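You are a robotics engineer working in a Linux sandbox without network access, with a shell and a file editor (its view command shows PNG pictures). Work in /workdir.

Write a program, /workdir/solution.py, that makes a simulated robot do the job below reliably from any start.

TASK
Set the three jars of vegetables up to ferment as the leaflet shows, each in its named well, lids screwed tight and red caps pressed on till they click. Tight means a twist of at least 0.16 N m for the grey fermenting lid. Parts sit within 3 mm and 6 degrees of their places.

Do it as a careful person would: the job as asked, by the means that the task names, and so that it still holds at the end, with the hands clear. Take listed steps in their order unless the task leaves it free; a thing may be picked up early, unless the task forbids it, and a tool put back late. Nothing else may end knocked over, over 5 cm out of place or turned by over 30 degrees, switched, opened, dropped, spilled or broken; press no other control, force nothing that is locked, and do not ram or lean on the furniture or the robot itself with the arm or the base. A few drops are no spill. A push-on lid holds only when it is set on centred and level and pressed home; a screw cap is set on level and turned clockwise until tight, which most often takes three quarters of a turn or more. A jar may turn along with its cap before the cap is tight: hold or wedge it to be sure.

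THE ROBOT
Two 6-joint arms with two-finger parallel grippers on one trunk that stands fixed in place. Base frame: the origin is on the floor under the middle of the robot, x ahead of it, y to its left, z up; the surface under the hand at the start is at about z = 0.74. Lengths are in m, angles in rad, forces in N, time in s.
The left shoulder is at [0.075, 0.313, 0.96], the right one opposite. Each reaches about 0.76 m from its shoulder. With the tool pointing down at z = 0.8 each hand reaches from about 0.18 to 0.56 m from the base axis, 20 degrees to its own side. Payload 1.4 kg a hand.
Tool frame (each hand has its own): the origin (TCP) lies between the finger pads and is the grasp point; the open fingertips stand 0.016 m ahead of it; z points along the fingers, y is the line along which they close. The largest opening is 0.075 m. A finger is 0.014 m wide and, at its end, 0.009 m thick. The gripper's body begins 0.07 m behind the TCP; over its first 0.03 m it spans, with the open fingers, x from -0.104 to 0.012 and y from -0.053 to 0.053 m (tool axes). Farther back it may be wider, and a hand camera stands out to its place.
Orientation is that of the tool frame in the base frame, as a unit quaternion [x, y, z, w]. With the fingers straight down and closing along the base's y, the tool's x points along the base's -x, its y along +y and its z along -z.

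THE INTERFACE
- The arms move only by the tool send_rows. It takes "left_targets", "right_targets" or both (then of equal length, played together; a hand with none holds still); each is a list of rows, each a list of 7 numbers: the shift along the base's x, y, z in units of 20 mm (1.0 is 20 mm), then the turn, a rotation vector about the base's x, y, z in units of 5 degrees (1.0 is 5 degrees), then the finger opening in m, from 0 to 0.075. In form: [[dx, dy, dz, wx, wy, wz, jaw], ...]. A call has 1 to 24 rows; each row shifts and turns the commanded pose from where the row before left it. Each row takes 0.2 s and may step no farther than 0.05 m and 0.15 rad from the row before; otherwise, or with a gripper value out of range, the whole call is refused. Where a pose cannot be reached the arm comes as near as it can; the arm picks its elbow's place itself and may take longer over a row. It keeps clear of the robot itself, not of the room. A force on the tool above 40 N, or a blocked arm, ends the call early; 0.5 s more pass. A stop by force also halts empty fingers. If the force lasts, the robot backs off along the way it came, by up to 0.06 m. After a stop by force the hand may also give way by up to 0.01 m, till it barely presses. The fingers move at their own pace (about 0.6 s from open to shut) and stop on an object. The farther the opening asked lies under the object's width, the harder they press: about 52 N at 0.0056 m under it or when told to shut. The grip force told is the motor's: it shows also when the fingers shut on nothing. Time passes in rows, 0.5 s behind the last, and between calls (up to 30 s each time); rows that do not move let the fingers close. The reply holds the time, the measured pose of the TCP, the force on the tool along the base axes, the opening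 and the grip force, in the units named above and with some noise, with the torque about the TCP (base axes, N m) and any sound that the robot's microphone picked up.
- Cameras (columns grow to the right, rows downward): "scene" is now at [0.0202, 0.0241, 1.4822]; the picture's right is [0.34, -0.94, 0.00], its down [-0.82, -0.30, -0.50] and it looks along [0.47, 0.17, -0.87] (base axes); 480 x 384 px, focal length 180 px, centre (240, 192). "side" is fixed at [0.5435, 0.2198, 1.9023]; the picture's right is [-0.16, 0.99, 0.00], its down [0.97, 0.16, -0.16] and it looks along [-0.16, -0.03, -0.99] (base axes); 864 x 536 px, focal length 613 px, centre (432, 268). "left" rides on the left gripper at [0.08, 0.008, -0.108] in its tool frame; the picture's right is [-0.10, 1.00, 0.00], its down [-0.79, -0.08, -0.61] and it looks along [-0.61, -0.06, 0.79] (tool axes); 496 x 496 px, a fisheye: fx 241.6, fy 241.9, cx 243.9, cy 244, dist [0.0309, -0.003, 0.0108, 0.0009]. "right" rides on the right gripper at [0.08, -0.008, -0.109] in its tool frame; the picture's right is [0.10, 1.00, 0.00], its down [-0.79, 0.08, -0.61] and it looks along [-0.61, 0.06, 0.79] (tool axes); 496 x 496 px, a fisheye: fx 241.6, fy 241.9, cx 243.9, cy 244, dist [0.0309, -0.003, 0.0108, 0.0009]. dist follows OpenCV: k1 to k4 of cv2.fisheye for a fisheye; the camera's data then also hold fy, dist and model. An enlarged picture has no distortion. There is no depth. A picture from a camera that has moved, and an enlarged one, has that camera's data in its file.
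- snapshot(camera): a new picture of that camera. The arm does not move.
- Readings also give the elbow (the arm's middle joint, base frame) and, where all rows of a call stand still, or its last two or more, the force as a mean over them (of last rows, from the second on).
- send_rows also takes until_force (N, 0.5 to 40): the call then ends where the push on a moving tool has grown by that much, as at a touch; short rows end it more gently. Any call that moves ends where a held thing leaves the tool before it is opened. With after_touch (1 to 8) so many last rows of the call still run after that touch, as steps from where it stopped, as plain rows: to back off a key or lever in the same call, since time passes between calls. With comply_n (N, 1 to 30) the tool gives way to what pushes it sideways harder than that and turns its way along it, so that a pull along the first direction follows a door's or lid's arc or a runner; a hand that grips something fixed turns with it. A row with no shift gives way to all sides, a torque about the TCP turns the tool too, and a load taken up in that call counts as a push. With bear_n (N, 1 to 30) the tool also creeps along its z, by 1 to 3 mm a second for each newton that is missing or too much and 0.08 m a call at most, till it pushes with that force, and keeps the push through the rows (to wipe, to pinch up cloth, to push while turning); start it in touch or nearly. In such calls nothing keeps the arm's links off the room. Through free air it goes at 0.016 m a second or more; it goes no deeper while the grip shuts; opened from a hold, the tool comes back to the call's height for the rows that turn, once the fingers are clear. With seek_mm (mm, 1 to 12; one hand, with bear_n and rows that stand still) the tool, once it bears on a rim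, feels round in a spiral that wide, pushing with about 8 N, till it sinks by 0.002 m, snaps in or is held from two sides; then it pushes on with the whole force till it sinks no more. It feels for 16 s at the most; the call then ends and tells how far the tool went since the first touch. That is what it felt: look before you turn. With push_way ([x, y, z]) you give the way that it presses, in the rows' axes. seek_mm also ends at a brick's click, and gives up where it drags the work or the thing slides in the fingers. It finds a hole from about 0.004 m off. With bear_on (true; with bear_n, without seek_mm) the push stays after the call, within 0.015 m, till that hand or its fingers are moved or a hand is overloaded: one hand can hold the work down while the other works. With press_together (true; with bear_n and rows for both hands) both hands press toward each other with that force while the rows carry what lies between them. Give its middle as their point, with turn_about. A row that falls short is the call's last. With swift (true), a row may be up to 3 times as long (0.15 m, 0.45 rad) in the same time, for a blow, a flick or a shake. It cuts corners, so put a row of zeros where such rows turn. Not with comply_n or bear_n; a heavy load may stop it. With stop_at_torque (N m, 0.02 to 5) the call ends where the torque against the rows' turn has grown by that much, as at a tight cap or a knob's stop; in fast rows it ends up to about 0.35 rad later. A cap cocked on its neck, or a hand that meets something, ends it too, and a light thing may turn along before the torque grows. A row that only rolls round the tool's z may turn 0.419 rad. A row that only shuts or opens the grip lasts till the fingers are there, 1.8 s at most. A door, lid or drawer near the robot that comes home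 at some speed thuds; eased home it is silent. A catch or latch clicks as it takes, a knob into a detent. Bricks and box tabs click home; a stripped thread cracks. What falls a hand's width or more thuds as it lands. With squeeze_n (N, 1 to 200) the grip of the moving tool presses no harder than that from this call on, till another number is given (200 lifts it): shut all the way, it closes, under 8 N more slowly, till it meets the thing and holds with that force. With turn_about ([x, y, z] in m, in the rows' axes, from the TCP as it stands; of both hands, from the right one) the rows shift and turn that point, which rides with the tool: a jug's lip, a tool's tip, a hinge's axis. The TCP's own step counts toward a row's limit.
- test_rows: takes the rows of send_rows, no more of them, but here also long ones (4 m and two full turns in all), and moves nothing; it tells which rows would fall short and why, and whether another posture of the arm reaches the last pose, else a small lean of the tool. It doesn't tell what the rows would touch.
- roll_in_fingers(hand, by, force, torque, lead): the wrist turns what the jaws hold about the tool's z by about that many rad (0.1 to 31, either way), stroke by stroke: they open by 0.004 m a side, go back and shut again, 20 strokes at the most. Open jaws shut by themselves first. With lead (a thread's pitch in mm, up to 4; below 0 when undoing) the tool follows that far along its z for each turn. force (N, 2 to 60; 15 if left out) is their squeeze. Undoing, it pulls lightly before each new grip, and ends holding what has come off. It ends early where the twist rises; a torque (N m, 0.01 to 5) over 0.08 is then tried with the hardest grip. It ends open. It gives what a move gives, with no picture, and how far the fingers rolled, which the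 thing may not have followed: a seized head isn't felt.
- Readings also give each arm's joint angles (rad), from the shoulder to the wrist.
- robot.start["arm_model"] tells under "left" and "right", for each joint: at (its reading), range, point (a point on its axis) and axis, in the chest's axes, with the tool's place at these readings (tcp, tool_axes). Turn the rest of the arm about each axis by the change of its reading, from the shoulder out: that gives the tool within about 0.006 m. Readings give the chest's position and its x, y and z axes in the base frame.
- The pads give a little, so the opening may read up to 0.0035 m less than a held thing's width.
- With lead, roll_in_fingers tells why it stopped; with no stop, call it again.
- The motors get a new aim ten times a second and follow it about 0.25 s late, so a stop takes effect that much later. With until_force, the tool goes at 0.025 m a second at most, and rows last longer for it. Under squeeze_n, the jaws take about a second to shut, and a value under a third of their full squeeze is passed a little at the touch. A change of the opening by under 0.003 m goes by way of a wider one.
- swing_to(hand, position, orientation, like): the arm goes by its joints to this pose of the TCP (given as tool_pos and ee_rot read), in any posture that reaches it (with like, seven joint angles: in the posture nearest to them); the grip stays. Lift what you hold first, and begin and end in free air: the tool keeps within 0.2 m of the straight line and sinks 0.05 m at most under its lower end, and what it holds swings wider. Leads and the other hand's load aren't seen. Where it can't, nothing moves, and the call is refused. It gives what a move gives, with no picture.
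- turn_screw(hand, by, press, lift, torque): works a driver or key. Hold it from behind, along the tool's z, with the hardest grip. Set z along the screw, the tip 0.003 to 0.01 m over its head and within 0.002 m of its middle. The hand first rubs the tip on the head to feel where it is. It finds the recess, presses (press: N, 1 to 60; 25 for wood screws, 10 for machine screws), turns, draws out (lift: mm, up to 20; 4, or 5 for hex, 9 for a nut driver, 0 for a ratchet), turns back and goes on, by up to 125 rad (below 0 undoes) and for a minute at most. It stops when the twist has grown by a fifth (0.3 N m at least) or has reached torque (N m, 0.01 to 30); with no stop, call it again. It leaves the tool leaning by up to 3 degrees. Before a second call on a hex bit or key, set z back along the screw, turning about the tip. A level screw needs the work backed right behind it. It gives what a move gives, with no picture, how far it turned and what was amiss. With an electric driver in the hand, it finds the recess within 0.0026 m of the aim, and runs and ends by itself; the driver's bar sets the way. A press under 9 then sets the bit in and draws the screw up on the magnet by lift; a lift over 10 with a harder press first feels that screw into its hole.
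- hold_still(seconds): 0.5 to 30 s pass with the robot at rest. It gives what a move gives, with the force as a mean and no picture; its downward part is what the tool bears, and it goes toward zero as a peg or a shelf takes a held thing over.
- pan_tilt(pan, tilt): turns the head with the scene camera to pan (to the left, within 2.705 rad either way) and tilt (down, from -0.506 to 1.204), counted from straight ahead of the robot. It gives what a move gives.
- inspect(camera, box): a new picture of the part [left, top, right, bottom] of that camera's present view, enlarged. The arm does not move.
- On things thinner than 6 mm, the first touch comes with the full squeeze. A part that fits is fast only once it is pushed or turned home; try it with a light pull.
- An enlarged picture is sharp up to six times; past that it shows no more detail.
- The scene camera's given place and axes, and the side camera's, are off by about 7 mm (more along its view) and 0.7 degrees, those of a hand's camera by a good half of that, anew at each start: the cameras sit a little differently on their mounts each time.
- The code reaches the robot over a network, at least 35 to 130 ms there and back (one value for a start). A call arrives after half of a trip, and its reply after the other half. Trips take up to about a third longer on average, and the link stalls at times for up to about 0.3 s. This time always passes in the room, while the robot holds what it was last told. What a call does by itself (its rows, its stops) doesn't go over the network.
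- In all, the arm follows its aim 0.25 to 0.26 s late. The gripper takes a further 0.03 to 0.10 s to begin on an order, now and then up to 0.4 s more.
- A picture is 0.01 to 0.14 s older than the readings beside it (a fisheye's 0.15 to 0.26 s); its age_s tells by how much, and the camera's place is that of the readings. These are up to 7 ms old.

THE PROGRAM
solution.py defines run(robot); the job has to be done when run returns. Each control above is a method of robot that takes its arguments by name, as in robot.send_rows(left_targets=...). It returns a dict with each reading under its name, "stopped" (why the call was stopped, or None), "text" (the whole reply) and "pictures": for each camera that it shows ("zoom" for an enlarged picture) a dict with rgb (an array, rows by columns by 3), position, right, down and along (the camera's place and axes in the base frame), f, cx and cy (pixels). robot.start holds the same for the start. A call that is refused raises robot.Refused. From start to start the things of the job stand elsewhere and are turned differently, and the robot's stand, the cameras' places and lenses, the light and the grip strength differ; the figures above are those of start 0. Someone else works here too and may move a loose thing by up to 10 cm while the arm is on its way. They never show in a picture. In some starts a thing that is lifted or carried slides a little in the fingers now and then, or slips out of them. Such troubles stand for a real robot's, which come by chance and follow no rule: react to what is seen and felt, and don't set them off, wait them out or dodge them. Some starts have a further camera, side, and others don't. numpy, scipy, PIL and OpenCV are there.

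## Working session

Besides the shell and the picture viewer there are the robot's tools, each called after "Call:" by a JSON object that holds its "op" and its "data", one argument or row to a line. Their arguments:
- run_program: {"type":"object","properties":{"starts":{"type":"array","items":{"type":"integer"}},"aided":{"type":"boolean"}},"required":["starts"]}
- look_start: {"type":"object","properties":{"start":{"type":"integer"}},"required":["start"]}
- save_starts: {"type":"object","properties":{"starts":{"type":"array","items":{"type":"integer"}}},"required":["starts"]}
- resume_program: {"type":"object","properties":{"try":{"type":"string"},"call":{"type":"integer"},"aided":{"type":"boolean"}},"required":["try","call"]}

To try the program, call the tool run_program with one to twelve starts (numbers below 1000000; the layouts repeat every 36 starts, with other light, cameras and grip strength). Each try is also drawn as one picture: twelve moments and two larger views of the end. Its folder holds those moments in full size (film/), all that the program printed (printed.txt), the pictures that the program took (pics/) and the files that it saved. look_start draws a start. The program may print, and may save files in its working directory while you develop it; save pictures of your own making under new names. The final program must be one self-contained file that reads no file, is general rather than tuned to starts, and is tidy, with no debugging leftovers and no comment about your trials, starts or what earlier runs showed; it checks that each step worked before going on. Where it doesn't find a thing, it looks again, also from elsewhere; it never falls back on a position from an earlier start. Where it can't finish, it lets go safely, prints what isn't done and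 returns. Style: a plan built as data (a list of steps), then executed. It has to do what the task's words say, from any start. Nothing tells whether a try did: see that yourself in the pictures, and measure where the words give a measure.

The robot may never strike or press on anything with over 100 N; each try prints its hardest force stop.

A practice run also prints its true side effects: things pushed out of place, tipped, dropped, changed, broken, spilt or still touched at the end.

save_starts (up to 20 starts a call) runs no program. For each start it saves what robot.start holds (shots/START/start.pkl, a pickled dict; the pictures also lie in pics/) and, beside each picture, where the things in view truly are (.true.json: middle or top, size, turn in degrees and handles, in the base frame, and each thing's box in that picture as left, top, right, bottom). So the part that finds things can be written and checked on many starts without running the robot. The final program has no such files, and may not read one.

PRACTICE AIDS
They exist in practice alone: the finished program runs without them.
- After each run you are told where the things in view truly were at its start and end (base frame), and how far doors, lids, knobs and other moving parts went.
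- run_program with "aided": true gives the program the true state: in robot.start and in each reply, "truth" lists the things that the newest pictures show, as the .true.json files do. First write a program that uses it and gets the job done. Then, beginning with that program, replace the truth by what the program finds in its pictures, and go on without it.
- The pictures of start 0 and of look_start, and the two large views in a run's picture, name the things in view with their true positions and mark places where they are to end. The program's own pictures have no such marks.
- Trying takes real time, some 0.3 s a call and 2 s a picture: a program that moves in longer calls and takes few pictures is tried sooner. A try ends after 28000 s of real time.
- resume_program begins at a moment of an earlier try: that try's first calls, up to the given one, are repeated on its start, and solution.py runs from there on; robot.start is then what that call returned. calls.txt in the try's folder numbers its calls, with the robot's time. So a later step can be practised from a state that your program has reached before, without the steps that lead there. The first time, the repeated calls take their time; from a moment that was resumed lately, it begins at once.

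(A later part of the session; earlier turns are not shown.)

```bash
cd /workdir/dev; cat src/60_planner.py
```

```text
# ---------------------------------------------------------------------------- planning

# Balls (x, y, z, radius) in mm that fill out a finger, and the rest of the hand with its camera.
FINGER_BALLS = ((3, 3.5, 12.5, 3.5), (-3, 3.5, 12.5, 3.5), (2.5, 4, 3, 4), (-6, 4, 3, 4), (-14, 4, 3, 4), (2, 4.5, -9, 4.5),
                (-11, 4.5, -9, 4.5), (-24, 4.5, -9, 4.5), (0, 7, -22, 7), (-19, 7, -22, 7), (-39, 6, -22, 6), (-3, 10, -36, 10),
                (-25, 10, -36, 10), (-47, 9, -36, 9), (-68, 7, -36, 7), (-7, 15, -52, 15), (-35, 15, -52, 15),
                (-64, 14, -54, 14), (-93, 12, -56, 12))
HAND_BALLS = (*((x, y, -74, 18) for x in (-88, -60, -32, -5) for y in (-38, -13, 13, 38)), (-44, 0, -110, 31), (-44, 0, -140, 31),
              (-44, 0, -175, 36), (5, 0, -122, 14), (30, 0, -122, 12), (55, 0, -122, 12), (83, 0, -123, 18))


def hand_balls(opening):
    """Centres and radii of the balls that fill out a hand, in its tool frame."""
    fingers, rest = np.array(FINGER_BALLS), np.array(HAND_BALLS) * MM
    centres = np.r_[on_finger(fingers[:, :3], opening, 1), on_finger(fingers[:, :3], opening, -1), rest[:, :3]]
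    return centres, np.r_[np.tile(fingers[:, 3] * MM, 2), rest[:, 3]]


def room_from_robot(side, points):
    """Distance from points to the shelf that carries the arms and to the foot of this arm."""
    x, y, z = np.moveaxis(points, -1, 0)
    shelf = np.stack([x - 0.172, abs(y) - 0.44, abs(z - 0.849) - 0.019], -1)
    foot = np.stack([np.hypot(x - ARM_FOOT[side][0], y - ARM_FOOT[side][1]) - 0.068, abs(z - 0.96) - 0.1], -1)
    return np.minimum(*(norm(over.clip(0), axis=-1) + over.max(-1).clip(None, 0) for over in (shelf, foot)))


@dataclass(frozen=True)
class Part:
    """How one kind of part is held and where it goes; heights are in the frame of what it goes onto."""
    kind: str
    onto: str
    width: float          # between the fingers
    grasp: float          # height of the grasp point on the part
    mouth: float          # where its foot first meets what it goes onto
    release: float        # where its foot is when it is pressed or let go
    seat: float           # where its foot ends up
    leeway: float         # how freely the hand may lean while it fits the part
    press: float          # force that seats it; none if it is let go just over its place
    wider: float          # how far the fingers open to let it go
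    play: tuple           # how closely it then sits: across and up in mm, tilt in degrees
    slack: float = 0.02   # how much wider than the part the fingers come in
    short: float = 0.0    # how far the grasp point stays short of the part's axis
    low: bool = False     # whether it is held by its foot, for the other hand to take it over
    drags: bool = False   # whether it is not held at all, but drawn along under the shut fingertips
    endwise: bool = False  # whether the hand comes at it along the fingers, not from above
    askew: tuple = (0,)   # degrees by which the pads may meet it aslant, turning it as they shut
    rolls: tuple = (0, 14, -14)                # degrees that the hand may come round a part that lies
    tilts: tuple = tuple(range(-60, 81, 5))    # degrees between the fingers and its axis

    @property
    def opening(self):
        return 0.0 if self.drags else min(self.width + self.slack, WIDE_OPEN)

    @property
    def hover(self):
        """How far over its grasp the open hand is clear of the part."""
        return np.clip(SHAPES[self.kind].height - self.grasp, 0.016, 0.031 if self.low or self.endwise else None) + 0.024

    def backed(self, tool, distance):
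        """A grasping pose, drawn back the way that the hand comes."""
        return tool @ raised(np.eye(4), -distance) if self.endwise else raised(tool, distance)

    def held_at(self, heading, tilt, askew=0.0):
        """The tool's pose in the frame of the part that it holds."""
        axes = turn(np.multiply.outer(askew, [1, 0, 0])) @ pointing(0.0, tilt)
        return spin(heading) @ pose([-self.short, 0, self.grasp], axes) @ pose(-GRASP_POINT)


PARTS = {part.kind: part for part in (
    Part("jar", "well", 0.0573, 0.062, 0.0177, 0.0, 0.0, 40 * DEG, 4.0, 0.015, (1.2, 0.3, 0.2)),
    Part("weight", "jar", 0.0137, 0.025, 0.105, 0.076, 0.072, 20 * DEG, 0.0, 0.005, (1.0, 1.0, 1.0)),
    Part("lid", "jar", 0.0594, 0.009, 0.105, 0.095, 0.092, 15 * DEG, 8.0, 0.015, (0.4, 1.0, 0.4)),
    Part("airlock", "lid", 0.0338, 0.054, 0.028, 0.015, 0.013, 18 * DEG, 15.0, 0.015, (0.5, 1.5, 1.0)),
    Part("float", "airlock", 0.021, 0.026, 0.068, 0.050, 0.025, 30 * DEG, 0.0, 0.008, (1.5, 1.0, 1.0)),
    Part("cap", "airlock", 0.0408, 0.0085, 0.068, 0.061, 0.059, 20 * DEG, 20.0, 0.015, (0.5, 1.5, 1.0)))}
# At the end of its reach, the arm takes a part high up and with the very tips, just to bring it nearer.
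FAR_GRIPS = [replace(PARTS[kind], **{"short": 0.005, "tilts": tuple(np.arange(40, 81, 1.5)), **grip}) for kind, grip in (
    ("jar", {"grasp": 0.078}), ("weight", {}), ("lid", {"width": 0.022, "grasp": 0.024}), ("float", {}), ("cap", {}),
    ("airlock", {"grasp": 0.067, "short": 0.006, "tilts": tuple(np.arange(50, 76, 0.75))}),
    ("airlock", {"grasp": 0.052, "short": -0.005, "slack": 0.03, "askew": (36, -36)}))]
# If the part lies, the arm takes it by the nearer end.
FOOT_FIRST, TOP_FIRST = tuple(range(110, 161, 3)), tuple(range(-70, -19, 3))
END_GRIPS = [replace(PARTS[kind], **{"endwise": True, "slack": 0.05, "askew": (0, 15, -15, 30, -30), **grip}) for kind, grip in (
    ("airlock", {"tilts": FOOT_FIRST, "grasp": 0.005, "width": 0.008, "slack": 0.015, "rolls": tuple(range(-48, 49, 12))}),
    ("airlock", {"tilts": TOP_FIRST, "grasp": 0.058}),
    ("float", {"tilts": FOOT_FIRST, "grasp": 0.012}), ("float", {"tilts": TOP_FIRST, "grasp": 0.018}))]
# Beyond that, it presses on a low part this far short of its axis and this high, and draws it along.
DRAG_POINTS = {"weight": (0.013, 0.0113), "lid": (0.021, 0.0153), "float": (0.0, 0.03), "cap": (0.011, 0.012)}
DRAG_PRESS = 3.0
LOW_GRIPS = {kind: replace(PARTS[kind], low=True, slack=0.013, tilts=(*range(-175, -69, 7), *range(70, 176, 7)), **grip)
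             for kind, grip in (("jar", {"grasp": 0.03}), ("weight", {"width": 0.041, "grasp": 0.005}), ("lid", {"grasp": 0.007}),
                                ("airlock", {"grasp": 0.028}), ("float", {"grasp": 0.007}), ("cap", {"grasp": 0.0035}))}
HAND = Shape(0.0, bodies=((45, -30, 17), (112, -215, -30)))
WINDOW_FRAME = 0.028   # how far it may stand out over the table's far edge
STANDOFF = 0.09        # from where a hand reaches for what the other one holds
THREAD_PITCH, TURN_STEP = 0.003, 0.09
TIGHT_TWIST = 0.3      # as read, with the wrist's own friction in it
WEDGING_PRESS = 30.0   # keeps a jar from turning with its lid
BEST_TILT = 14 * DEG


def tilt_and_heading(tool):
    """What pointing() would need to give these tool axes."""
    return np.arctan2(-tool[2, 0], -tool[2, 2]), np.arctan2(-tool[0, 1], tool[1, 1])


def is_far(thing):
    return min(norm((thing.middle - foot)[:2]) for foot in ARM_FOOT.values()) > 0.67


@dataclass
class Move:
    """One carrying of a part: by which arm, held how, and to which pose on the table, if not home."""
    cost: float
    arm: Arm
    thing: Thing
    part: Part
    grasp: np.ndarray
    place: np.ndarray = None


class Planner:
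    """Chooses grasps and ways that reach and keep clear of all that is known."""

    FAR = 0.06

    def __init__(self, sight):
        self.sight, self.grudges = sight, []

    def obstacles(self, *but):
        return [(thing.shape, frame) for thing, frame in self.sight.placed()
                if thing not in but and thing.kind != "well" and not thing.in_hand()]

    def obstacles_later(self, thing):
        """What will stand in the way when it is a thing's turn."""
        kinds = list(PARTS)[:list(PARTS).index(thing.kind) + 1]
        obstacles = self.obstacles(thing, *(other for kind in kinds[:-1] for other in self.sight.all(kind)))
        for well in self.sight.all("well"):
            frames = {"well": well.frame}
            for kind in kinds:
                frames[kind] = raised(frames[PARTS[kind].onto], PARTS[kind].seat)
                obstacles.append((SHAPES[kind], frames[kind]))
        return obstacles

    def gaps(self, arm, joints, opening, obstacles, load=None, press=0.0):
        """The least room round hand, arm and load at each of these joints; the robot must be clear of the command, too."""
        links, tool = arm.links_at(joints)
        balls, sizes = hand_balls(opening)
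        load = np.zeros((0, 3)) if load is None else load
        centres = np.r_[balls, load]
        commands = [joints, joints + arm.straining(joints, press)] if press else [joints]
        from_robot = room_from_robot(arm.side, carry(chain(arm.side, np.array(commands))[2], centres)).min(0) - 0.005
        motor = links[:, 4] + 0.06 * chain(arm.side, joints)[1][:, 4]
        forearm = np.linspace(links[:, 3], links[:, 2], 7, axis=1)
        centres = np.concatenate([carry(tool, centres), motor[:, None], forearm], 1)
        radii = np.r_[sizes, np.zeros(len(load)), np.full(8, 0.037)]
        at_tips = np.r_[balls[:, 2] > 0, np.zeros(len(load) + 8)]
        far_edge = self.sight.table[np.argsort(self.sight.table[:, 0])[2:]]
        over = centres[..., 2] - TABLE_Z - radii
        wall = np.interp(centres[..., 1], *far_edge[np.argsort(far_edge[:, 1])].T[::-1]) - centres[..., 0]
        wall -= np.interp(over, [0.05, 0.08], [-0.01, WINDOW_FRAME])
        room = np.minimum(over + 0.008 * at_tips * (over > 0), wall - radii).clip(None, self.FAR)
        room[:, :-8] = np.minimum(room[:, :-8], from_robot - radii[:-8])
        for shape, frame in obstacles:
            hull = carry(frame, hull_of(shape))
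            low, high = hull.min(0) - self.FAR, hull.max(0) + self.FAR
            near = (centres[..., 2] < high[2]) & (abs(centres[..., 0] - (low[0] + high[0]) / 2) < (high[0] - low[0]) / 2) \
                & (abs(centres[..., 1] - (low[1] + high[1]) / 2) < (high[1] - low[1]) / 2)
            distance = shape_distance(shape, carry(inverse(frame), centres[near])) - radii[np.nonzero(near)[1]]
            room[near] = np.minimum(room[near], distance)
        return room.min(1)

    def costs(self, arm, tools, heights, opening, obstacles, fold=0.0, press=0.0, backed=raised):
        """What it costs to have the tool at these poses and these heights over them; inf where it can't.

        An arm whose elbow folds by less than fold is unsteady.
        """
        joints = arm.joints_for(backed(tools[..., None, :, :], heights))
        room = joint_room(joints).min(-1)
        cost = 6 * (0.15 - room).clip(0) + 0.12 * abs(joints[..., 0, 4:]).sum(-1)
        cost += 10 * (fold + FOREARM_BEND - joints[..., 0, 2]).clip(0) ** 2
        if press:
            cost += 6 * (0.03 - joint_room(joints[..., 0, :] + arm.straining(joints[..., 0, :], press))).clip(0)
        for side, tool in self.grudges:
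            apart = norm((tools - tool)[..., :3, :] * [[1.3, 1.3, 1.3, 30], [1.3, 1.3, 1.3, 30], [1.3, 1.3, 1.3, 0]], axis=(-2, -1))
            cost += 2.0 * np.exp(-apart ** 2) * (side == arm.side)
        cost[room < 0] = np.inf
        able = np.isfinite(cost)
        if able.any():
            gap = self.gaps(arm, joints[able].reshape(-1, 6), opening, obstacles, press=press).reshape(-1, len(heights)).min(1)
            cost[able] += np.where(gap > 1.5 * MM, 1.5 * (1 - gap / 0.012).clip(0) ** 2, np.inf)
        return cost

    @staticmethod
    def headings(arm, frame, rolls=(0,)):
        """Headings round a part, in its frame, from which the fingers close about level."""
        if abs(frame[2, 2]) < 0.94:
            return np.arctan2(frame[2, 1], frame[2, 0]) + np.radians(grid([0, 180], rolls).sum(1))
        away = frame[:3, :3].T @ (frame[:3, 3] - ARM_FOOT[arm.side]) * frame[2, 2]
        return np.arctan2(away[1], away[0]) + np.radians([0, 7, -7, *range(15, 136, 15), *range(-15, -136, -15)])

    def grasps(self, arm, thing, frame, part=None, tilts=None, obstacles=None):
        """For each tilt, the cost and the grasp that are best to take a thing from this pose or leave it there."""
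        part = part or PARTS[thing.kind]
        tilts, askew = (np.radians(part.tilts), np.radians(part.askew)) if tilts is None else (tilts, np.zeros(1))
        heading, askew = grid(self.headings(arm, frame, part.rolls), askew).T
        grasps, heights = part.held_at(heading, tilts[:, None], askew), np.linspace(0, part.hover, 3)
        obstacles = (obstacles or self.obstacles(thing)) + [(thing.shape, frame)] * part.endwise
        cost = self.costs(arm, frame @ grasps, heights, part.opening, obstacles, 0.65, backed=part.backed)
        cost += 2 * abs((frame @ grasps)[..., 2, 1]) + 4 * askew ** 2
        best = np.arange(len(tilts)), cost.argmin(1)
        leans = np.arcsin(np.clip(-(frame @ grasps[best])[:, 2, 0], -1, 1))
        return cost[best] + ((leans - BEST_TILT) / (70 * DEG)) ** 2, grasps[best]

    def fittings(self, arm, thing, base, tilts=None):
        """For each tilt, the cost and the grasp that are best to fit a part onto its base."""
        part = PARTS[thing.kind]
        tilts = np.radians(part.tilts) if tilts is None else tilts
        grasps = part.held_at(self.headings(arm, base.frame)[None], tilts[:, None])
        low = max(part.release, part.mouth - part.grasp + 0.014)
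        heights = np.array([low, (low + part.mouth) / 2 + 0.012, part.mouth + 0.025])
        opening = min(part.width + 0.012, WIDE_OPEN)
        cost = self.costs(arm, base.frame @ grasps, heights, opening, self.obstacles(thing), 1.0, part.press)
        best = np.arange(len(tilts)), cost.argmin(1)
        return cost[best] + ((tilts - BEST_TILT) / part.leeway) ** 2, grasps[best]

    def ease(self, arm, joints, lid):
        """How far a hand on a lid is from a joint's end, a stretched elbow or a neighbour; it is steady above zero."""
        room = np.minimum(joint_room(joints), joint_room(joints + arm.straining(joints, WEDGING_PRESS)) + 0.03)
        gaps = self.gaps(arm, joints, WIDE_OPEN, self.obstacles(lid), press=WEDGING_PRESS)
        return np.min([3 * (room - 0.08), joints[:, 2] - FOREARM_BEND - 0.65, 100 * (gaps - 0.003)], 0)

    def stroke(self, arm, lid):
        """The grasp from which the hand can turn a lid the farthest clockwise, and the least ease on that way."""
        away = lid.frame[:3, 3] - ARM_FOOT[arm.side]
        headings = np.arctan2(away[1], away[0]) - span(100 * DEG, 10 * DEG)
        tilts = np.radians([8, 14, 20, 26, 32, 38, 44])
        grasps = PARTS["lid"].held_at(headings[None], tilts[:, None])
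        ease = self.ease(arm, arm.joints_for(pose(lid.frame[:3, 3]) @ grasps).reshape(-1, 6), lid).reshape(len(tilts), -1)
        level = min(max(ease[:, first:first + 7].min(1).max() for first in range(len(headings) - 6)), 0.0)
        if level < -0.35:
            raise Trouble("there is no room to turn the lid")
        widths = np.stack([(ease[:, first:] >= level).cumprod(1).sum(1) for first in range(len(headings))], 1)
        merit = widths * (1 - abs(tilts[:, None] - BEST_TILT))
        return grasps.reshape(-1, 4, 4)[merit.argmax()], level

    def free_spots(self, thing, taker, giver, obstacles, tilt=0.0):
        """Free spots of the table, those first that the taker and the giver, leaning so, reach most easily."""
        spots = self.sight.table_points(0.015, 0.05)
        away = [(spots - ARM_FOOT[arm.side]) * [1, 1, 0] for arm in (taker, giver)]
        before = spots - 0.15 * unit(away[1]) + (0.08 * np.cos(tilt) - 0.03) * UP
        room, camera_room = np.min([shape_distance(shape, carry(inverse(frame), np.r_[spots + 0.01 * UP, before]))
                                    for shape, frame in obstacles], 0).reshape(2, -1)
        room -= thing.shape.bodies[-1][0] * MM
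        cost = 25 * (0.07 - room).clip(0) + 6 * (abs(norm(away[0], axis=1) - 0.41) - 0.07).clip(0)
        cost += 3 * (abs(norm(away[1], axis=1) - 0.4 - 0.15 * tilt) - 0.08).clip(0)
        cost += 60 * (0.035 - camera_room).clip(0) * (tilt > 0.7)
        cost += 10 * (0.28 - spots[:, 0]).clip(0) + 0.5 * norm(spots - thing.middle, axis=1)
        chosen = []
        for index in np.argsort(cost):
            if room[index] > 0.022 and len(chosen) < 8 and all(norm(spots[index] - spot) > 0.05 for spot in chosen):
                chosen.append(spots[index])
        return chosen

    def relays(self, giver, thing, part, picks, taker, onward=0.0, later=()):
        """Moves that take a thing, with these costs and grasps, to spots where the taker can get it."""
        easiest = picks[1][picks[0].argmin()]
        if any(part.askew):
            yield Move(picks[0].min() + 4, giver, thing, part, easiest)
            return
        tilt = tilt_and_heading(easiest)[0]
        for spot in self.free_spots(thing, taker, giver, self.obstacles(thing) + list(later), tilt):
            again = (self.grasps(taker, thing, pose(spot), obstacles=later)[0] + onward).min()
            there = picks[0] + self.grasps(giver, thing, pose(spot), part)[0]
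            yield Move(there.min() + again, giver, thing, part, picks[1][there.argmin()], pose(spot))

    @staticmethod
    def takeovers(holding, part):
        """Grasps that take a part from a hand that holds it so, and what their closeness to that hand costs."""
        usual = PARTS[part.kind]
        grasps = usual.held_at(*grid(np.arange(0, 360, 30) * DEG, np.array([0, 15, 30]) * DEG).T)
        (held, radii), (coming, _) = hand_balls(part.opening), hand_balls(usual.opening)
        coming = carry(raised(grasps[:, None], np.array([0, 0.012, 0.03])), coming)
        gaps = (norm(coming[..., None, :] - carry(holding, held), axis=-1) - radii - radii[:, None]).min((1, 2, 3))
        return np.where(gaps > 2 * MM, 3 * (1 - gaps / 0.012).clip(0) ** 2, np.inf), grasps

    def meeting(self, giver, taker):
        """A pose in the air for the part that the giver holds, and the grasp with which the taker gets it there."""
        holding, obstacles = inverse(giver.held.frame) @ giver.frame, self.obstacles()
        closeness, grasps = self.takeovers(holding, giver.part)
        toward = np.sign(ARM_FOOT[taker.side][1]) * np.radians([60, 90, 120, 150])
        heading, tilt, twirl = grid(toward, np.radians([30, 60, 90, 120]), np.arange(0, 360, 30) * DEG).T
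        axes = spin(heading) @ pose(axes=turn(tilt[:, None] * [0, 1, 0])) @ spin(twirl)
        frames = (pose(grid([0.3, 0.38], [-0.1, 0, 0.1], [0.94, 1.0, 1.07]))[:, None] @ axes).reshape(-1, 4, 4)
        giving = joint_room(giver.joints_for(frames @ holding))
        frames, giving = frames[giving > 0.1], giving[giving > 0.1]
        ways = raised(grasps[:, None], np.array([0, STANDOFF]))
        room = np.minimum(joint_room(taker.joints_for(frames[:, None, None] @ ways)).min(-1), giving[:, None])
        which, way = np.unravel_index(np.argsort(closeness - 3 * room, axis=None)[:400], room.shape)
        cost = closeness[way] + self.costs(giver, frames[which] @ holding, np.array([-0.03, 0]), giver.part.opening, obstacles, 0.8)
        cost += self.costs(taker, frames[which, None] @ ways[way], np.array([-0.03, 0]), WIDE_OPEN, obstacles, 0.8).mean(1)
        if not np.isfinite(cost).any():
            raise Trouble(f"the hands cannot meet round the {giver.held.kind}")
        return frames[which[cost.argmin()]], grasps[way[cost.argmin()]]

    def rescue(self, arm, thing):
        """The move that takes a fallen part up by its foot, for the other hand to take it over."""
        part = LOW_GRIPS[thing.kind]
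        cost, grasps = self.grasps(arm, thing, thing.frame, part)
        cost += [self.takeovers(grasp, part)[0].min() if np.isfinite(able) else 0 for able, grasp in zip(cost, grasps)]
        return Move(cost.min() + 3, arm, thing, part, grasps[cost.argmin()])

    def drag(self, arm, thing):
        """The move that draws a part nearer under the shut fingertips of a hand on its side; one that lies, lengthwise."""
        frame, obstacles = thing.frame, self.obstacles(thing)
        outward = spin(np.arctan2(*(thing.middle - ARM_FOOT[arm.side])[1::-1]))
        if lean(frame) < 1:
            short, height = DRAG_POINTS[thing.kind]
            touch = pose(frame[:3, 3]) @ outward @ pose([-short, 0, height + 0.008])
            angles = np.arange(-50, 51, 25) * DEG
        else:
            radius, bottom, top = np.array(thing.shape.bodies[-1]) * MM
            touch = pose(carry(frame, (bottom + top) / 2 * UP) + (radius + 0.008) * UP) @ outward
            along = (inverse(outward) @ frame)[:2, 2]
            angles = [np.arctan2(*(along * np.sign(along[0]))[::-1])]
        heading, tilt, roll = grid(np.arange(-32, 33, 8), np.arange(46, 79, 2), [-90, -75, -60, -45, 45, 60, 75, 90]).T * DEG
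        tools = touch @ pose(axes=pointing(heading, tilt)) @ spin(roll) @ pose(-GRASP_POINT)
        cost = self.costs(arm, tools, np.array([-0.006, 0.02, 0.04]), 0.0, obstacles, 0.8)
        tools, cost = tools[np.argsort(cost)[:60]], np.sort(cost)[:60]
        length, angle = grid([0.03, 0.05, 0.07], angles).T
        ways = carry(outward, -length[:, None] * np.c_[np.cos(angle), np.sin(angle), 0 * angle])
        stages = np.linspace(ways / 5, ways, 5, axis=1)
        swept = carry(frame, hull_of(thing.shape)) + stages[:, :, None]
        room = np.min([shape_distance(shape, carry(inverse(at), swept)).min(2) for shape, at in obstacles], 0)
        ends = np.where(room.min(1) > 0.004, 40 * (0.035 - room[:, -1]).clip(0) + abs(angle), np.inf)
        ends += 30 * (norm((thing.middle + ways - ARM_FOOT[arm.side])[:, :2], axis=1) - 0.63).clip(0)
        on_the_way = self.costs(arm, pose(stages)[:, :, None] @ tools, np.array([-0.006, 0.04]), 0.0, obstacles)
        cost = cost + ends[:, None] + on_the_way.max(1)
        way, tool = np.unravel_index(cost.argmin(), cost.shape)
        part = replace(PARTS[thing.kind], grasp=thing.shape.height, drags=True)
        return Move(cost.min() + 4, arm, thing, part, inverse(frame) @ tools[tool], pose(ways[way]) @ frame)

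    def drags(self, things):
        """The moves that draw those of these things nearer which are far from both arms."""
        return [self.drag(arm, thing) for thing in things for arm in self.sight.arms.values()
                if is_far(thing) and (thing.kind in DRAG_POINTS if lean(thing.frame) < 1 else thing.kind in ("airlock", "float"))
                and lean(thing.frame) < 1.75]

    def picks(self, thing, obstacles=None):
        """For each arm and each grip that may suit a thing: the costs and the grasps to take it."""
        found, part = {}, PARTS[thing.kind]
        for arm in self.sight.arms.values() if lean(thing.frame) < 1.75 else ():
            found[arm, thing, part] = self.grasps(arm, thing, thing.frame, part, None, obstacles)
            for grip in FAR_GRIPS if lean(thing.frame) < 1 else END_GRIPS:
                if grip.kind == thing.kind and found[arm, thing, part][0].min() > 2.0:
                    cost, grasps = self.grasps(arm, thing, thing.frame, grip, None, obstacles)
                    found[arm, thing, grip] = cost + 0.7, grasps
        return found

    def clearings(self, thing):
        """The moves that take away a loose part which keeps the hands from a thing."""
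        loose = [other for other in self.sight.things if other.is_loose()]
        for (arm, _, grip), (cost, grasps) in self.picks(thing, self.obstacles(*loose)).items():
            tool = thing.frame @ grasps[[cost.argmin()]]
            for other in loose if np.isfinite(cost.min()) else ():
                if other is not thing and np.isinf(self.costs(arm, tool, np.zeros(1), grip.opening, [(other.shape, other.frame)])):
                    for way, pick in self.picks(other).items():
                        yield from self.relays(*way, pick, self.sight.arms["left"], cost.min() + 4)

    def best_move(self, things, base):
        """The easiest next move toward having one of these like things on the base."""
        arms, part = list(self.sight.arms.values()), PARTS[things[0].kind]
        fits = {arm: self.fittings(arm, things[0], base) for arm in arms}
        taker = min(arms, key=lambda arm: fits[arm][0].min())
        if things[0].parent is base:
            cost, grasps = fits[taker]
            return Move(cost.min(), taker, things[0], part, grasps[cost.argmin()])
        picks = {way: pick for thing in things for way, pick in self.picks(thing).items()}
        moves = [self.rescue(arm, thing) for thing in things for arm in arms if lean(thing.frame) > 1]
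        for (arm, thing, grip), (cost, grasps) in picks.items():
            if grip is part:
                both = cost + fits[arm][0]
                moves.append(Move(both.min(), arm, thing, part, grasps[both.argmin()]))
        onward = fits[taker][0] + 1.0 + 0.6 * (part.kind == "airlock")
        for way, pick in sorted(picks.items(), key=lambda entry: entry[1][0].min()):
            if pick[0].min() + onward.min() < min(move.cost for move in moves):
                moves += self.relays(*way, pick, taker, onward)
        if min(move.cost for move in moves) > 5:
            moves += self.drags(things)
        if min(move.cost for move in moves) == np.inf:
            moves += [move for thing in things for move in self.clearings(thing)]
        return min(moves, key=lambda move: move.cost)

    def way_out(self, thing):
        """A move that takes a thing from where it is far off or the growing stacks would hem it in, if it needs one."""
        arms, later = list(self.sight.arms.values()), self.obstacles_later(thing)
        places = pose(0.009 * np.array(ring(1, 0, 4))) @ thing.frame
        hemmed, place = max(((min(self.grasps(arm, thing, place, obstacles=later)[0].min() for arm in arms), place)
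                             for place in places), key=lambda entry: entry[0])
        now = min(self.grasps(arm, thing, place)[0].min() for arm in arms)
        if hemmed < 1.6 or now + 0.8 >= hemmed and not is_far(thing):
            return None
        moves = [move for way, pick in self.picks(thing).items() if pick[0].min() < hemmed - 0.8
                 for move in self.relays(*way, pick, self.sight.arms["left"], later=later)]
        if min((move.cost for move in moves), default=np.inf) > 5:
            moves += self.drags([thing])
        return min((move for move in moves if move.cost < hemmed), key=lambda move: move.cost, default=None)

    def viewpoint(self, point, arms):
        """One of these arms and a pose of its tool from which the hand's camera looks down on a point of the table."""
        best = np.inf, None, None
        for arm in arms:
            tilts = np.radians([15, 25, 5, 35, 45, -5, -15])
            tools = pose(point, pointing(self.headings(arm, pose(point))[None], tilts[:, None])) @ pose(-0.2 * UP)
            cost = self.costs(arm, tools, np.array([-0.02, 0.0]), WIDE_OPEN, self.obstacles(), 0.5) + abs(tilts[:, None] - BEST_TILT)
            best = min(best, (cost.min(), arm, tools.reshape(-1, 4, 4)[cost.argmin()]), key=lambda choice: choice[0])
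        return best[1:]

    def route(self, arm, goal, tolerance=0.016):
        """Corners of a way to these joints that keeps clear, rising and drawing in as needed."""
        obstacles, opening, load = self.obstacles(), max(arm.opening, arm.jaw), None
        for other in self.sight.arms.values():
            if other is not arm and not other.parked:
                obstacles += [(HAND, other.frame)] + ([(other.held.shape, other.held.frame)] if other.held else [])
        if arm.held:
            load = carry(inverse(arm.frame) @ arm.held.frame, hull_of(arm.held.shape))
        ends = np.array([arm.joints, goal])
        end_gaps = self.gaps(arm, ends, opening, obstacles, load)
        end_tools = arm.links_at(ends)[1]
        wanted = 0.022 + (0.0 if arm.side in self.sight.aimed else 0.03)

        def lack(start, end):
            joints = np.linspace(start, end, int(abs(end - start).max() / 0.035) + 3)
            tools = arm.links_at(joints)[1]
            gone = norm(tools[:, None, :3, 3] - end_tools[:, :3, 3], axis=2)
            need = np.minimum((end_gaps - 0.002 + 0.2 * gone).min(1), wanted)
            spill = 0.0
            if arm.held and arm.held.kind == "jar":
                seat = inverse(arm.frame) @ arm.held.frame
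                spill = 0.1 * (lean(tools @ seat).max() - lean(end_tools @ seat).max() - 0.2)
            return max((need - self.gaps(arm, joints, opening, obstacles, load)).max(), spill, 0.0)

        def lifts(end, tool):
            inward = unit((ARM_FOOT[arm.side] - tool[:3, 3]) * [1, 1, 0])
            steps = grid([0.03, 0.06, 0.1, 0.14, 0.19], [0, 0.05, 0.1, 0.17]) @ np.array([UP, inward])
            joints = arm.joints_for(pose(steps) @ tool)
            able = joint_room(joints) > 0.02
            return [(0.0, 0.0, end)] + [(lack(end, lift), norm(step), lift) for lift, step in zip(joints[able], steps[able])]

        pairs = itertools.product(*(lifts(end, tool) for end, tool in zip(ends, end_tools)))
        best = np.inf, None
        for up, down in sorted(pairs, key=lambda pair: 50 * max(pair[0][0], pair[1][0]) + pair[0][1] + pair[1][1]):
            if max(up[0], down[0]) < best[0]:
                best = min(best, (max(up[0], down[0], lack(up[2], down[2])), [up[2], down[2], goal]), key=lambda way: way[0])
            if best[0] < 0.001:
                break
        if best[0] > tolerance:
            raise Hindered(f"the {arm.side} arm finds no clear way")
        return best[1]
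```

```bash
cd /workdir/dev; cat src/10_shapes.py | sed -n 1,207p; sed -n 1,173p src/30_belief.py | sed -n 95,173p
```

```text
# ---------------------------------------------------------------------------- shapes

@dataclass
class Lathe:
    """A surface of revolution: (radius, height) in mm from the bottom up."""
    profile: tuple
    solid: bool = True
    rings: tuple = ()     # corners whose whole circle shows
    hidden: tuple = ()    # corners whose circle does not show
    faint: bool = False   # shows only in close pictures or from the side
    sunk: float = 0.0     # how far up it lies in the hollow of the part's foot


@dataclass
class Shape:
    height: float
    lathes: tuple = ()
    prism: tuple = ()     # length along y and the cross-section's corners (x, z), in mm
    bodies: tuple = ()    # cylinders (radius, bottom, top) in mm that fill the thing out
    dye: tuple = ()       # points in mm that show its colour
    falls: tuple = ()     # degrees by which it may lean once it has fallen


def ring(radius, height, count=12):
    return tuple((radius * np.cos(a), radius * np.sin(a), height) for a in np.arange(count) * 2 * np.pi / count)


def block(length, width, height):
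    return length, ((-width / 2, 0), (width / 2, 0), (width / 2, height), (-width / 2, height))


SHAPES = {
    "jar": Shape(0.105, (Lathe(((26.3, 2.8), (26.3, 70.6)), rings=(1,)), Lathe(((25.6, 103.9),), False, (0,)),
                         Lathe(((22.85, 103.9),), False, (0,)), Lathe(((29.1, 25), (29.1, 84)), False, (), (0, 1), True)),
                 bodies=((29, 0, 105),), dye=ring(17, 66), falls=(90,)),
    "weight": Shape(0.0293, (Lathe(((20.55, 0.3), (20.55, 8.7), (19.4, 11.3))),
                             Lathe(((6.85, 11.3), (6.85, 27.7), (4.9, 29.3)), hidden=(0,))),
                    bodies=((20.6, 0, 11), (7, 11, 29.3)), dye=ring(15, 6), falls=(127, 180)),
    "lid": Shape(0.0278, (Lathe(((29.7, 0), (29.7, 15.2))), Lathe(((11, 15.5), (11, 26.7), (10.1, 27.8))),
                          Lathe(((6.2, 27.8),), False, (0,)), Lathe(((26, 0.6),), False, (0,), sunk=0.6)),
                 bodies=((30, 0, 15.5), (11, 15.5, 28)), dye=ring(25, 8), falls=(90, 148, 180)),
    "airlock": Shape(0.068, (Lathe(((17, 18.5), (17, 68)), False, (1,)), Lathe(((15.1, 68),), False, (0,)),
                             Lathe(((15.1, 18.9),), False, (0,)), Lathe(((3.95, 19.4), (3.95, 50.5), (2.6, 51.8))),
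                             Lathe(((2.3, 0), (4, 5), (4, 15)), False, (), (1, 2), True)),
                     bodies=((4, 0, 18), (17, 18, 68)), falls=(90, 180)),
    "float": Shape(0.03, (Lathe(((10.4, 0), (10.4, 29), (9.3, 29.9))), Lathe(((6.75, 1.3),), False, (0,), sunk=1.3)),
                   bodies=((10.5, 0, 30),), dye=ring(6, 18), falls=(90, 180)),
    "cap": Shape(0.012, (Lathe(((20.4, 0), (20.4, 11.4), (19.3, 12))), Lathe(((17.4, 0.7),), False, (0,), sunk=0.7)),
                 bodies=((20.5, 0, 12),), dye=ring(14, 7), falls=(90, 180)),
    "well": Shape(0.0177, (Lathe(((30.4, 17.7),), False, (0,)),)),
    "stand": Shape(0.028, prism=block(300, 92, 27.7),
                   dye=tuple(itertools.product((-34, 34), (-138, -50, 50, 138), (27.7,)))),
    "rack": Shape(0.017, prism=block(200, 50, 17), dye=tuple(itertools.product((-15, 15), (-88, -30, 30, 88), (17,)))),
    "leaflet": Shape(0.265, prism=(420, ((0, 0), (120, 0), (144, 265))),
                     dye=tuple((144 * up, y, 265 * up) for up in (0.05, 0.3, 0.58, 0.85) for y in (-195, -75, 75, 195))),
}
WELL_FLOOR, WELL_PITCH = 0.010, 0.1
VEGETABLES = ("kraut", "beet", "carrot")
# Colours against the table's: log red/green, log blue/green and log brightness.
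COLOURS = {
    "kraut": (0.05, -0.6, 0.12), "beet": (0.68, 0.08, -0.9), "carrot": (0.66, -0.76, -0.25),
    "weight": (0.34, -0.3, -0.44), "lid": (0.07, -0.04, -0.62), "float": (0.28, -1.16, 0.15),
    "cap": (1.16, -0.2, -0.8), "stand": (0.43, -0.51, -0.12), "rack": (0.14, -0.2, 0.36), "leaflet": (0.15, -0.2, 0.25),
}


def lathe_outline(lathe, eye, step):
    """Points and tangents of a lathe's outline as seen from eye."""
    profile = np.array(lathe.profile, float) * MM
    facing, away = np.arctan2(eye[1], eye[0]), max(np.hypot(eye[0], eye[1]), 1e-6)
    rises = np.diff(profile, axis=0)
    grazing = np.arccos(np.clip((profile[:-1, 0] + rises[:, 0] * (eye[2] - profile[:-1, 1]) / rises[:, 1]) / away, -1, 1))
    seen = [np.pi * (eye[2] < profile[0, 1]), *grazing, np.pi * (eye[2] > profile[-1, 1])]
    for corner, (radius, height) in enumerate(profile):
        low, high = sorted(seen[corner:corner + 2])
        low *= corner not in lathe.rings
        count = int((high - low) * radius / min(step, radius / 4) + 0.5) * (corner not in lathe.hidden)
        arc = low + (high - low) * (np.arange(count) + 0.5) / max(count, 1)
        arc = facing + np.r_[arc, -arc]
        yield np.c_[radius * np.cos(arc), radius * np.sin(arc), height + 0 * arc, -np.sin(arc), np.cos(arc), 0 * arc]
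    for start, rise, angle in zip(profile, rises, grazing):
        count = int(norm(rise) / step) * (0 < angle < np.pi)
        line = start + rise * (np.arange(count)[:, None] + 0.5) / max(count, 1)
        for way in (facing - angle, facing + angle):
            plane = np.array([[np.cos(way), np.sin(way), 0], [0, 0, 1]])
            yield np.c_[line @ plane, np.tile(unit(rise) @ plane, (count, 1))]


def line_outline(start, end, step):
    count = max(int(norm(end - start) / step), 1)
    points = start + (end - start) * (np.arange(count)[:, None] + 0.5) / count
    return np.c_[points, np.tile(unit(end - start), (count, 1))]


def prism_faces(prism):
    """Outward normals and offsets of a prism's faces: the long ones, then the two ends."""
    section = np.insert(np.array(prism[1], float) * MM, 1, 0, axis=1)
    normals = unit(np.cross([0, 1, 0], np.roll(section, -1, 0) - section))
    offsets = np.r_[(normals * section).sum(1), [prism[0] * MM / 2] * 2]
    return section, np.r_[normals, [[0, -1, 0], [0, 1, 0]]], offsets


def prism_outline(prism, eye, step):
    section, normals, offsets = prism_faces(prism)
    shows = normals @ eye > offsets
    ends = normals[-2:] * offsets[-1]
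    for face, (corner, following) in enumerate(zip(section, np.roll(section, -1, 0))):
        if shows[face] or shows[(face - 1) % len(section)]:
            yield line_outline(corner + ends[0], corner + ends[1], step)
        for end, end_shows in zip(ends, shows[-2:]):
            if shows[face] or end_shows:
                yield line_outline(corner + end, following + end, step)


def behind_cylinder(points, eye, radius, bottom, top):
    ray = eye - points
    a = (ray[:, :2] ** 2).sum(1) + 1e-12
    b = (points[:, :2] * ray[:, :2]).sum(1)
    square = b * b - a * ((points[:, :2] ** 2).sum(1) - radius ** 2)
    root = np.sqrt(np.maximum(square, 0))
    cuts = (np.array([[bottom], [top]]) - points[:, 2]) / (ray[:, 2] + 1e-12)
    enter = np.maximum(np.maximum((-b - root) / a, cuts.min(0)), 0)
    return (square > 0) & (enter < np.minimum(np.minimum((root - b) / a, cuts.max(0)), 1))


def behind_prism(points, eye, prism):
    _, normals, offsets = prism_faces(prism)
    rate = (eye - points) @ normals.T + 1e-12
    cuts = (offsets - points @ normals.T) / rate
    return np.where(rate < 0, cuts, 0).max(1).clip(0) < np.where(rate > 0, cuts, 1).min(1).clip(None, 1)


def outline(shape, eye, step):
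    """Rows of point and tangent on all edges that a shape shows to eye, in its own frame."""
    if shape.prism:
        return np.concatenate(list(prism_outline(shape.prism, eye, 3 * step)))
    parts, plain = [], step < 1.8 * MM or eye[2] < 0.5 * norm(eye[:2])
    for lathe in (lathe for lathe in shape.lathes if plain or not lathe.faint):
        rows = np.concatenate(list(lathe_outline(lathe, eye, step)))
        for other in shape.lathes:
            if other.solid and other is not lathe:
                (radius, bottom), top = other.profile[0], other.profile[-1][1]
                rows = rows[~behind_cylinder(rows[:, :3] - lathe.sunk * MM * UP, eye, *np.array([radius - 0.3, bottom + 0.3, top - 0.3]) * MM)]
        parts.append(rows)
    return np.concatenate(parts)


def hidden_by(shape, points, eye):
    """Which points a shape hides from eye, all in its frame."""
    points = points + 1.5 * MM * unit(eye - points)
    if shape.prism:
        return behind_prism(points, eye, shape.prism)
    hidden = np.zeros(len(points), bool)
    for lathe in shape.lathes:
        if lathe.solid:
            (radius, bottom), top = lathe.profile[0], lathe.profile[-1][1]
            hidden |= behind_cylinder(points, eye, (radius + 0.7) * MM, bottom * MM, (top + 0.7) * MM)
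    return hidden


def hull_of(shape):
    """Corners of a hull round a shape."""
    if shape.prism:
        return np.array([(x, y, z) for x, z in shape.prism[1] for y in (-shape.prism[0] / 2, shape.prism[0] / 2)]) * MM
    return np.array([point for radius, *heights in shape.bodies for z in heights for point in ring(radius, z)]).reshape(-1, 3) * MM


def stances(shape, angles, count=32):
    """Poses of a part that rests over the origin, leaning by each of these degrees toward all sides."""
    found = []
    for angle in angles:
        tipped = pose(axes=turn([0, angle * DEG, 0])) @ pose(-shape.height / 2 * UP)
        resting = raised(tipped, -carry(tipped, hull_of(shape))[:, 2].min())
        found += list(spin(np.arange(count if angle % 180 else 1) * 2 * np.pi / count) @ resting)
    return found


def shape_distance(shape, points):
    """Signed distance from points in a shape's frame to it."""
    if shape.prism:
        _, normals, offsets = prism_faces(shape.prism)
        over = points @ normals.T - offsets
        return np.where(over.max(-1) > 0, norm(over.clip(0), axis=-1), over.max(-1))
    radial, height = np.hypot(points[..., 0], points[..., 1]), points[..., 2]
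    nearest = np.full(radial.shape, np.inf)
    for radius, bottom, top in np.array(shape.bodies).reshape(-1, 3) * MM:
        out, over = radial - radius, np.maximum(bottom - height, height - top)
        nearest = np.minimum(nearest, np.hypot(out.clip(0), over.clip(0)) + np.maximum(out, over).clip(None, 0))
    return nearest


# The gripper in its tool frame, in mm; a finger's y counts from its inner face.
FINGER_EDGES = (((6, 0, 16), (-6, 0, 16), (-30, 0.8, -10.4)), ((6, 3, 16), (6, 7.65, -10.6), (6, 12.8, -23)))
FINGER_HULL = ((7, -1, 17), (-7, -1, 17), (7, 4.5, 17), (-32, -1, -10), (-106, -1, -48), (8, -1, -60),
               (7, 11, -10), (8, 33, -42), (8, 33, -60))
PALM_HULL = tuple(itertools.product((-105, 14), (-62, 62), (-50, -125)))


def on_finger(corners, opening, way):
    return (np.array(corners) * MM + [0, opening / 2, 0]) * [1, way, 1]


def finger_outline(opening):
    lines = [on_finger(edge, opening, way) for edge in FINGER_EDGES for way in (-1, 1)]
    return np.concatenate([line_outline(start, end, 0.7 * MM)[1:-1] for line in lines for start, end in zip(line, line[1:])])



    def in_hand(self):
        return isinstance(self.parent, ArmModel)

    def is_loose(self):
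        return self.known and self.parent is None and not self.shape.prism


class ArmModel:
    """Where a hand and its camera truly are, given the motors' readings."""

    WANDER, FOOT_SPREAD = spreads(1.2, 1.2, 0.25, 0.25), spreads(8, 8, 0.6)
    USUAL_LEVERS = np.array([0.0, 0.42, 0.26, 0.03, 0.0, 0.0])

    def __init__(self, belief, side, start):
        self.belief, self.side = belief, side
        self.offsets = belief.add(np.full(6, 0.045))
        self.flex = belief.add([0.0, 0.04, 0.06, 0.06, 0.06, 0.0])
        self.foot = belief.add(self.FOOT_SPREAD)
        self.wander = belief.add(self.WANDER)
        self.mount = belief.add(spreads(4, 9, 0.4, 0.4))
        self.camera_in_tool = inverse(self.read_tool(start)) @ View(start["pictures"][side]).told
        self.joints = solve_joints(side, self.read_tool(start))
        self.opening = start[side + "_grip_width"]

    def read_tool(self, reply):
        axes = Rotation.from_quat(reply[self.side + "_ee_rot"]).as_matrix()
        return pose(reply[self.side + "_tool_pos"], axes)

    def follow(self, told_tool):
        """Takes a new reading; what the model leaves out changes with the way gone."""
        joints = solve_joints(self.side, told_tool)
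        keep = np.exp(-norm(joints - self.joints))
        self.belief.loosen(self.wander, self.WANDER * np.sqrt(1 - keep ** 2), keep)
        self.joints = joints

    def levers(self, joints):
        """The lever of the hand's weight about each joint, less the usual one."""
        points, axes, tool = chain(self.side, joints)
        mass = (tool @ [-0.04, 0, -0.1, 1])[..., None, :3]
        return (axes * np.cross(UP, mass - points)).sum(-1) - self.USUAL_LEVERS

    def bent(self, joints):
        return self.belief.mean[self.offsets] + self.belief.mean[self.flex] * self.levers(joints)

    def foot_error(self):
        foot = pose(ARM_FOOT[self.side])
        return shifted(self.belief.join(fixed(foot), self.foot), inverse(foot))

    def links_at(self, joints):
        """True joint points and tool pose for these readings."""
        foot = self.foot_error()[0]
        points, _, tool = chain(self.side, joints + self.bent(joints))
        return carry(foot, points), foot @ tool @ nudge(self.belief.mean[self.wander])

    def joints_for(self, tool):
        """Readings at which the tool truly has this pose."""
        plain = inverse(self.foot_error()[0]) @ tool @ inverse(nudge(self.belief.mean[self.wander]))
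        true = solve_joints(self.side, plain)
        joints = true - self.bent(true - self.bent(true - self.belief.mean[self.offsets]))
        joints[..., 2] = np.where(true[..., 2] < FOREARM_BEND + 0.1, 0.0, joints[..., 2])
        return joints

    def locate(self, joints=None):
        joints = self.joints if joints is None else joints
        foot, slopes = self.foot_error()
        points, axes, tool = chain(self.side, joints + self.bent(joints))
        slopes[:, self.offsets] = adjoint(foot) @ np.c_[np.cross(points, axes), axes].T
        slopes[:, self.flex] = slopes[:, self.offsets] * self.levers(joints)
        return self.belief.join((foot @ tool, slopes), self.wander)

    def locate_camera(self):
        return self.belief.join(shifted(self.locate(), self.camera_in_tool), self.mount)

    @property
    def frame(self):
        return self.locate()[0]
```

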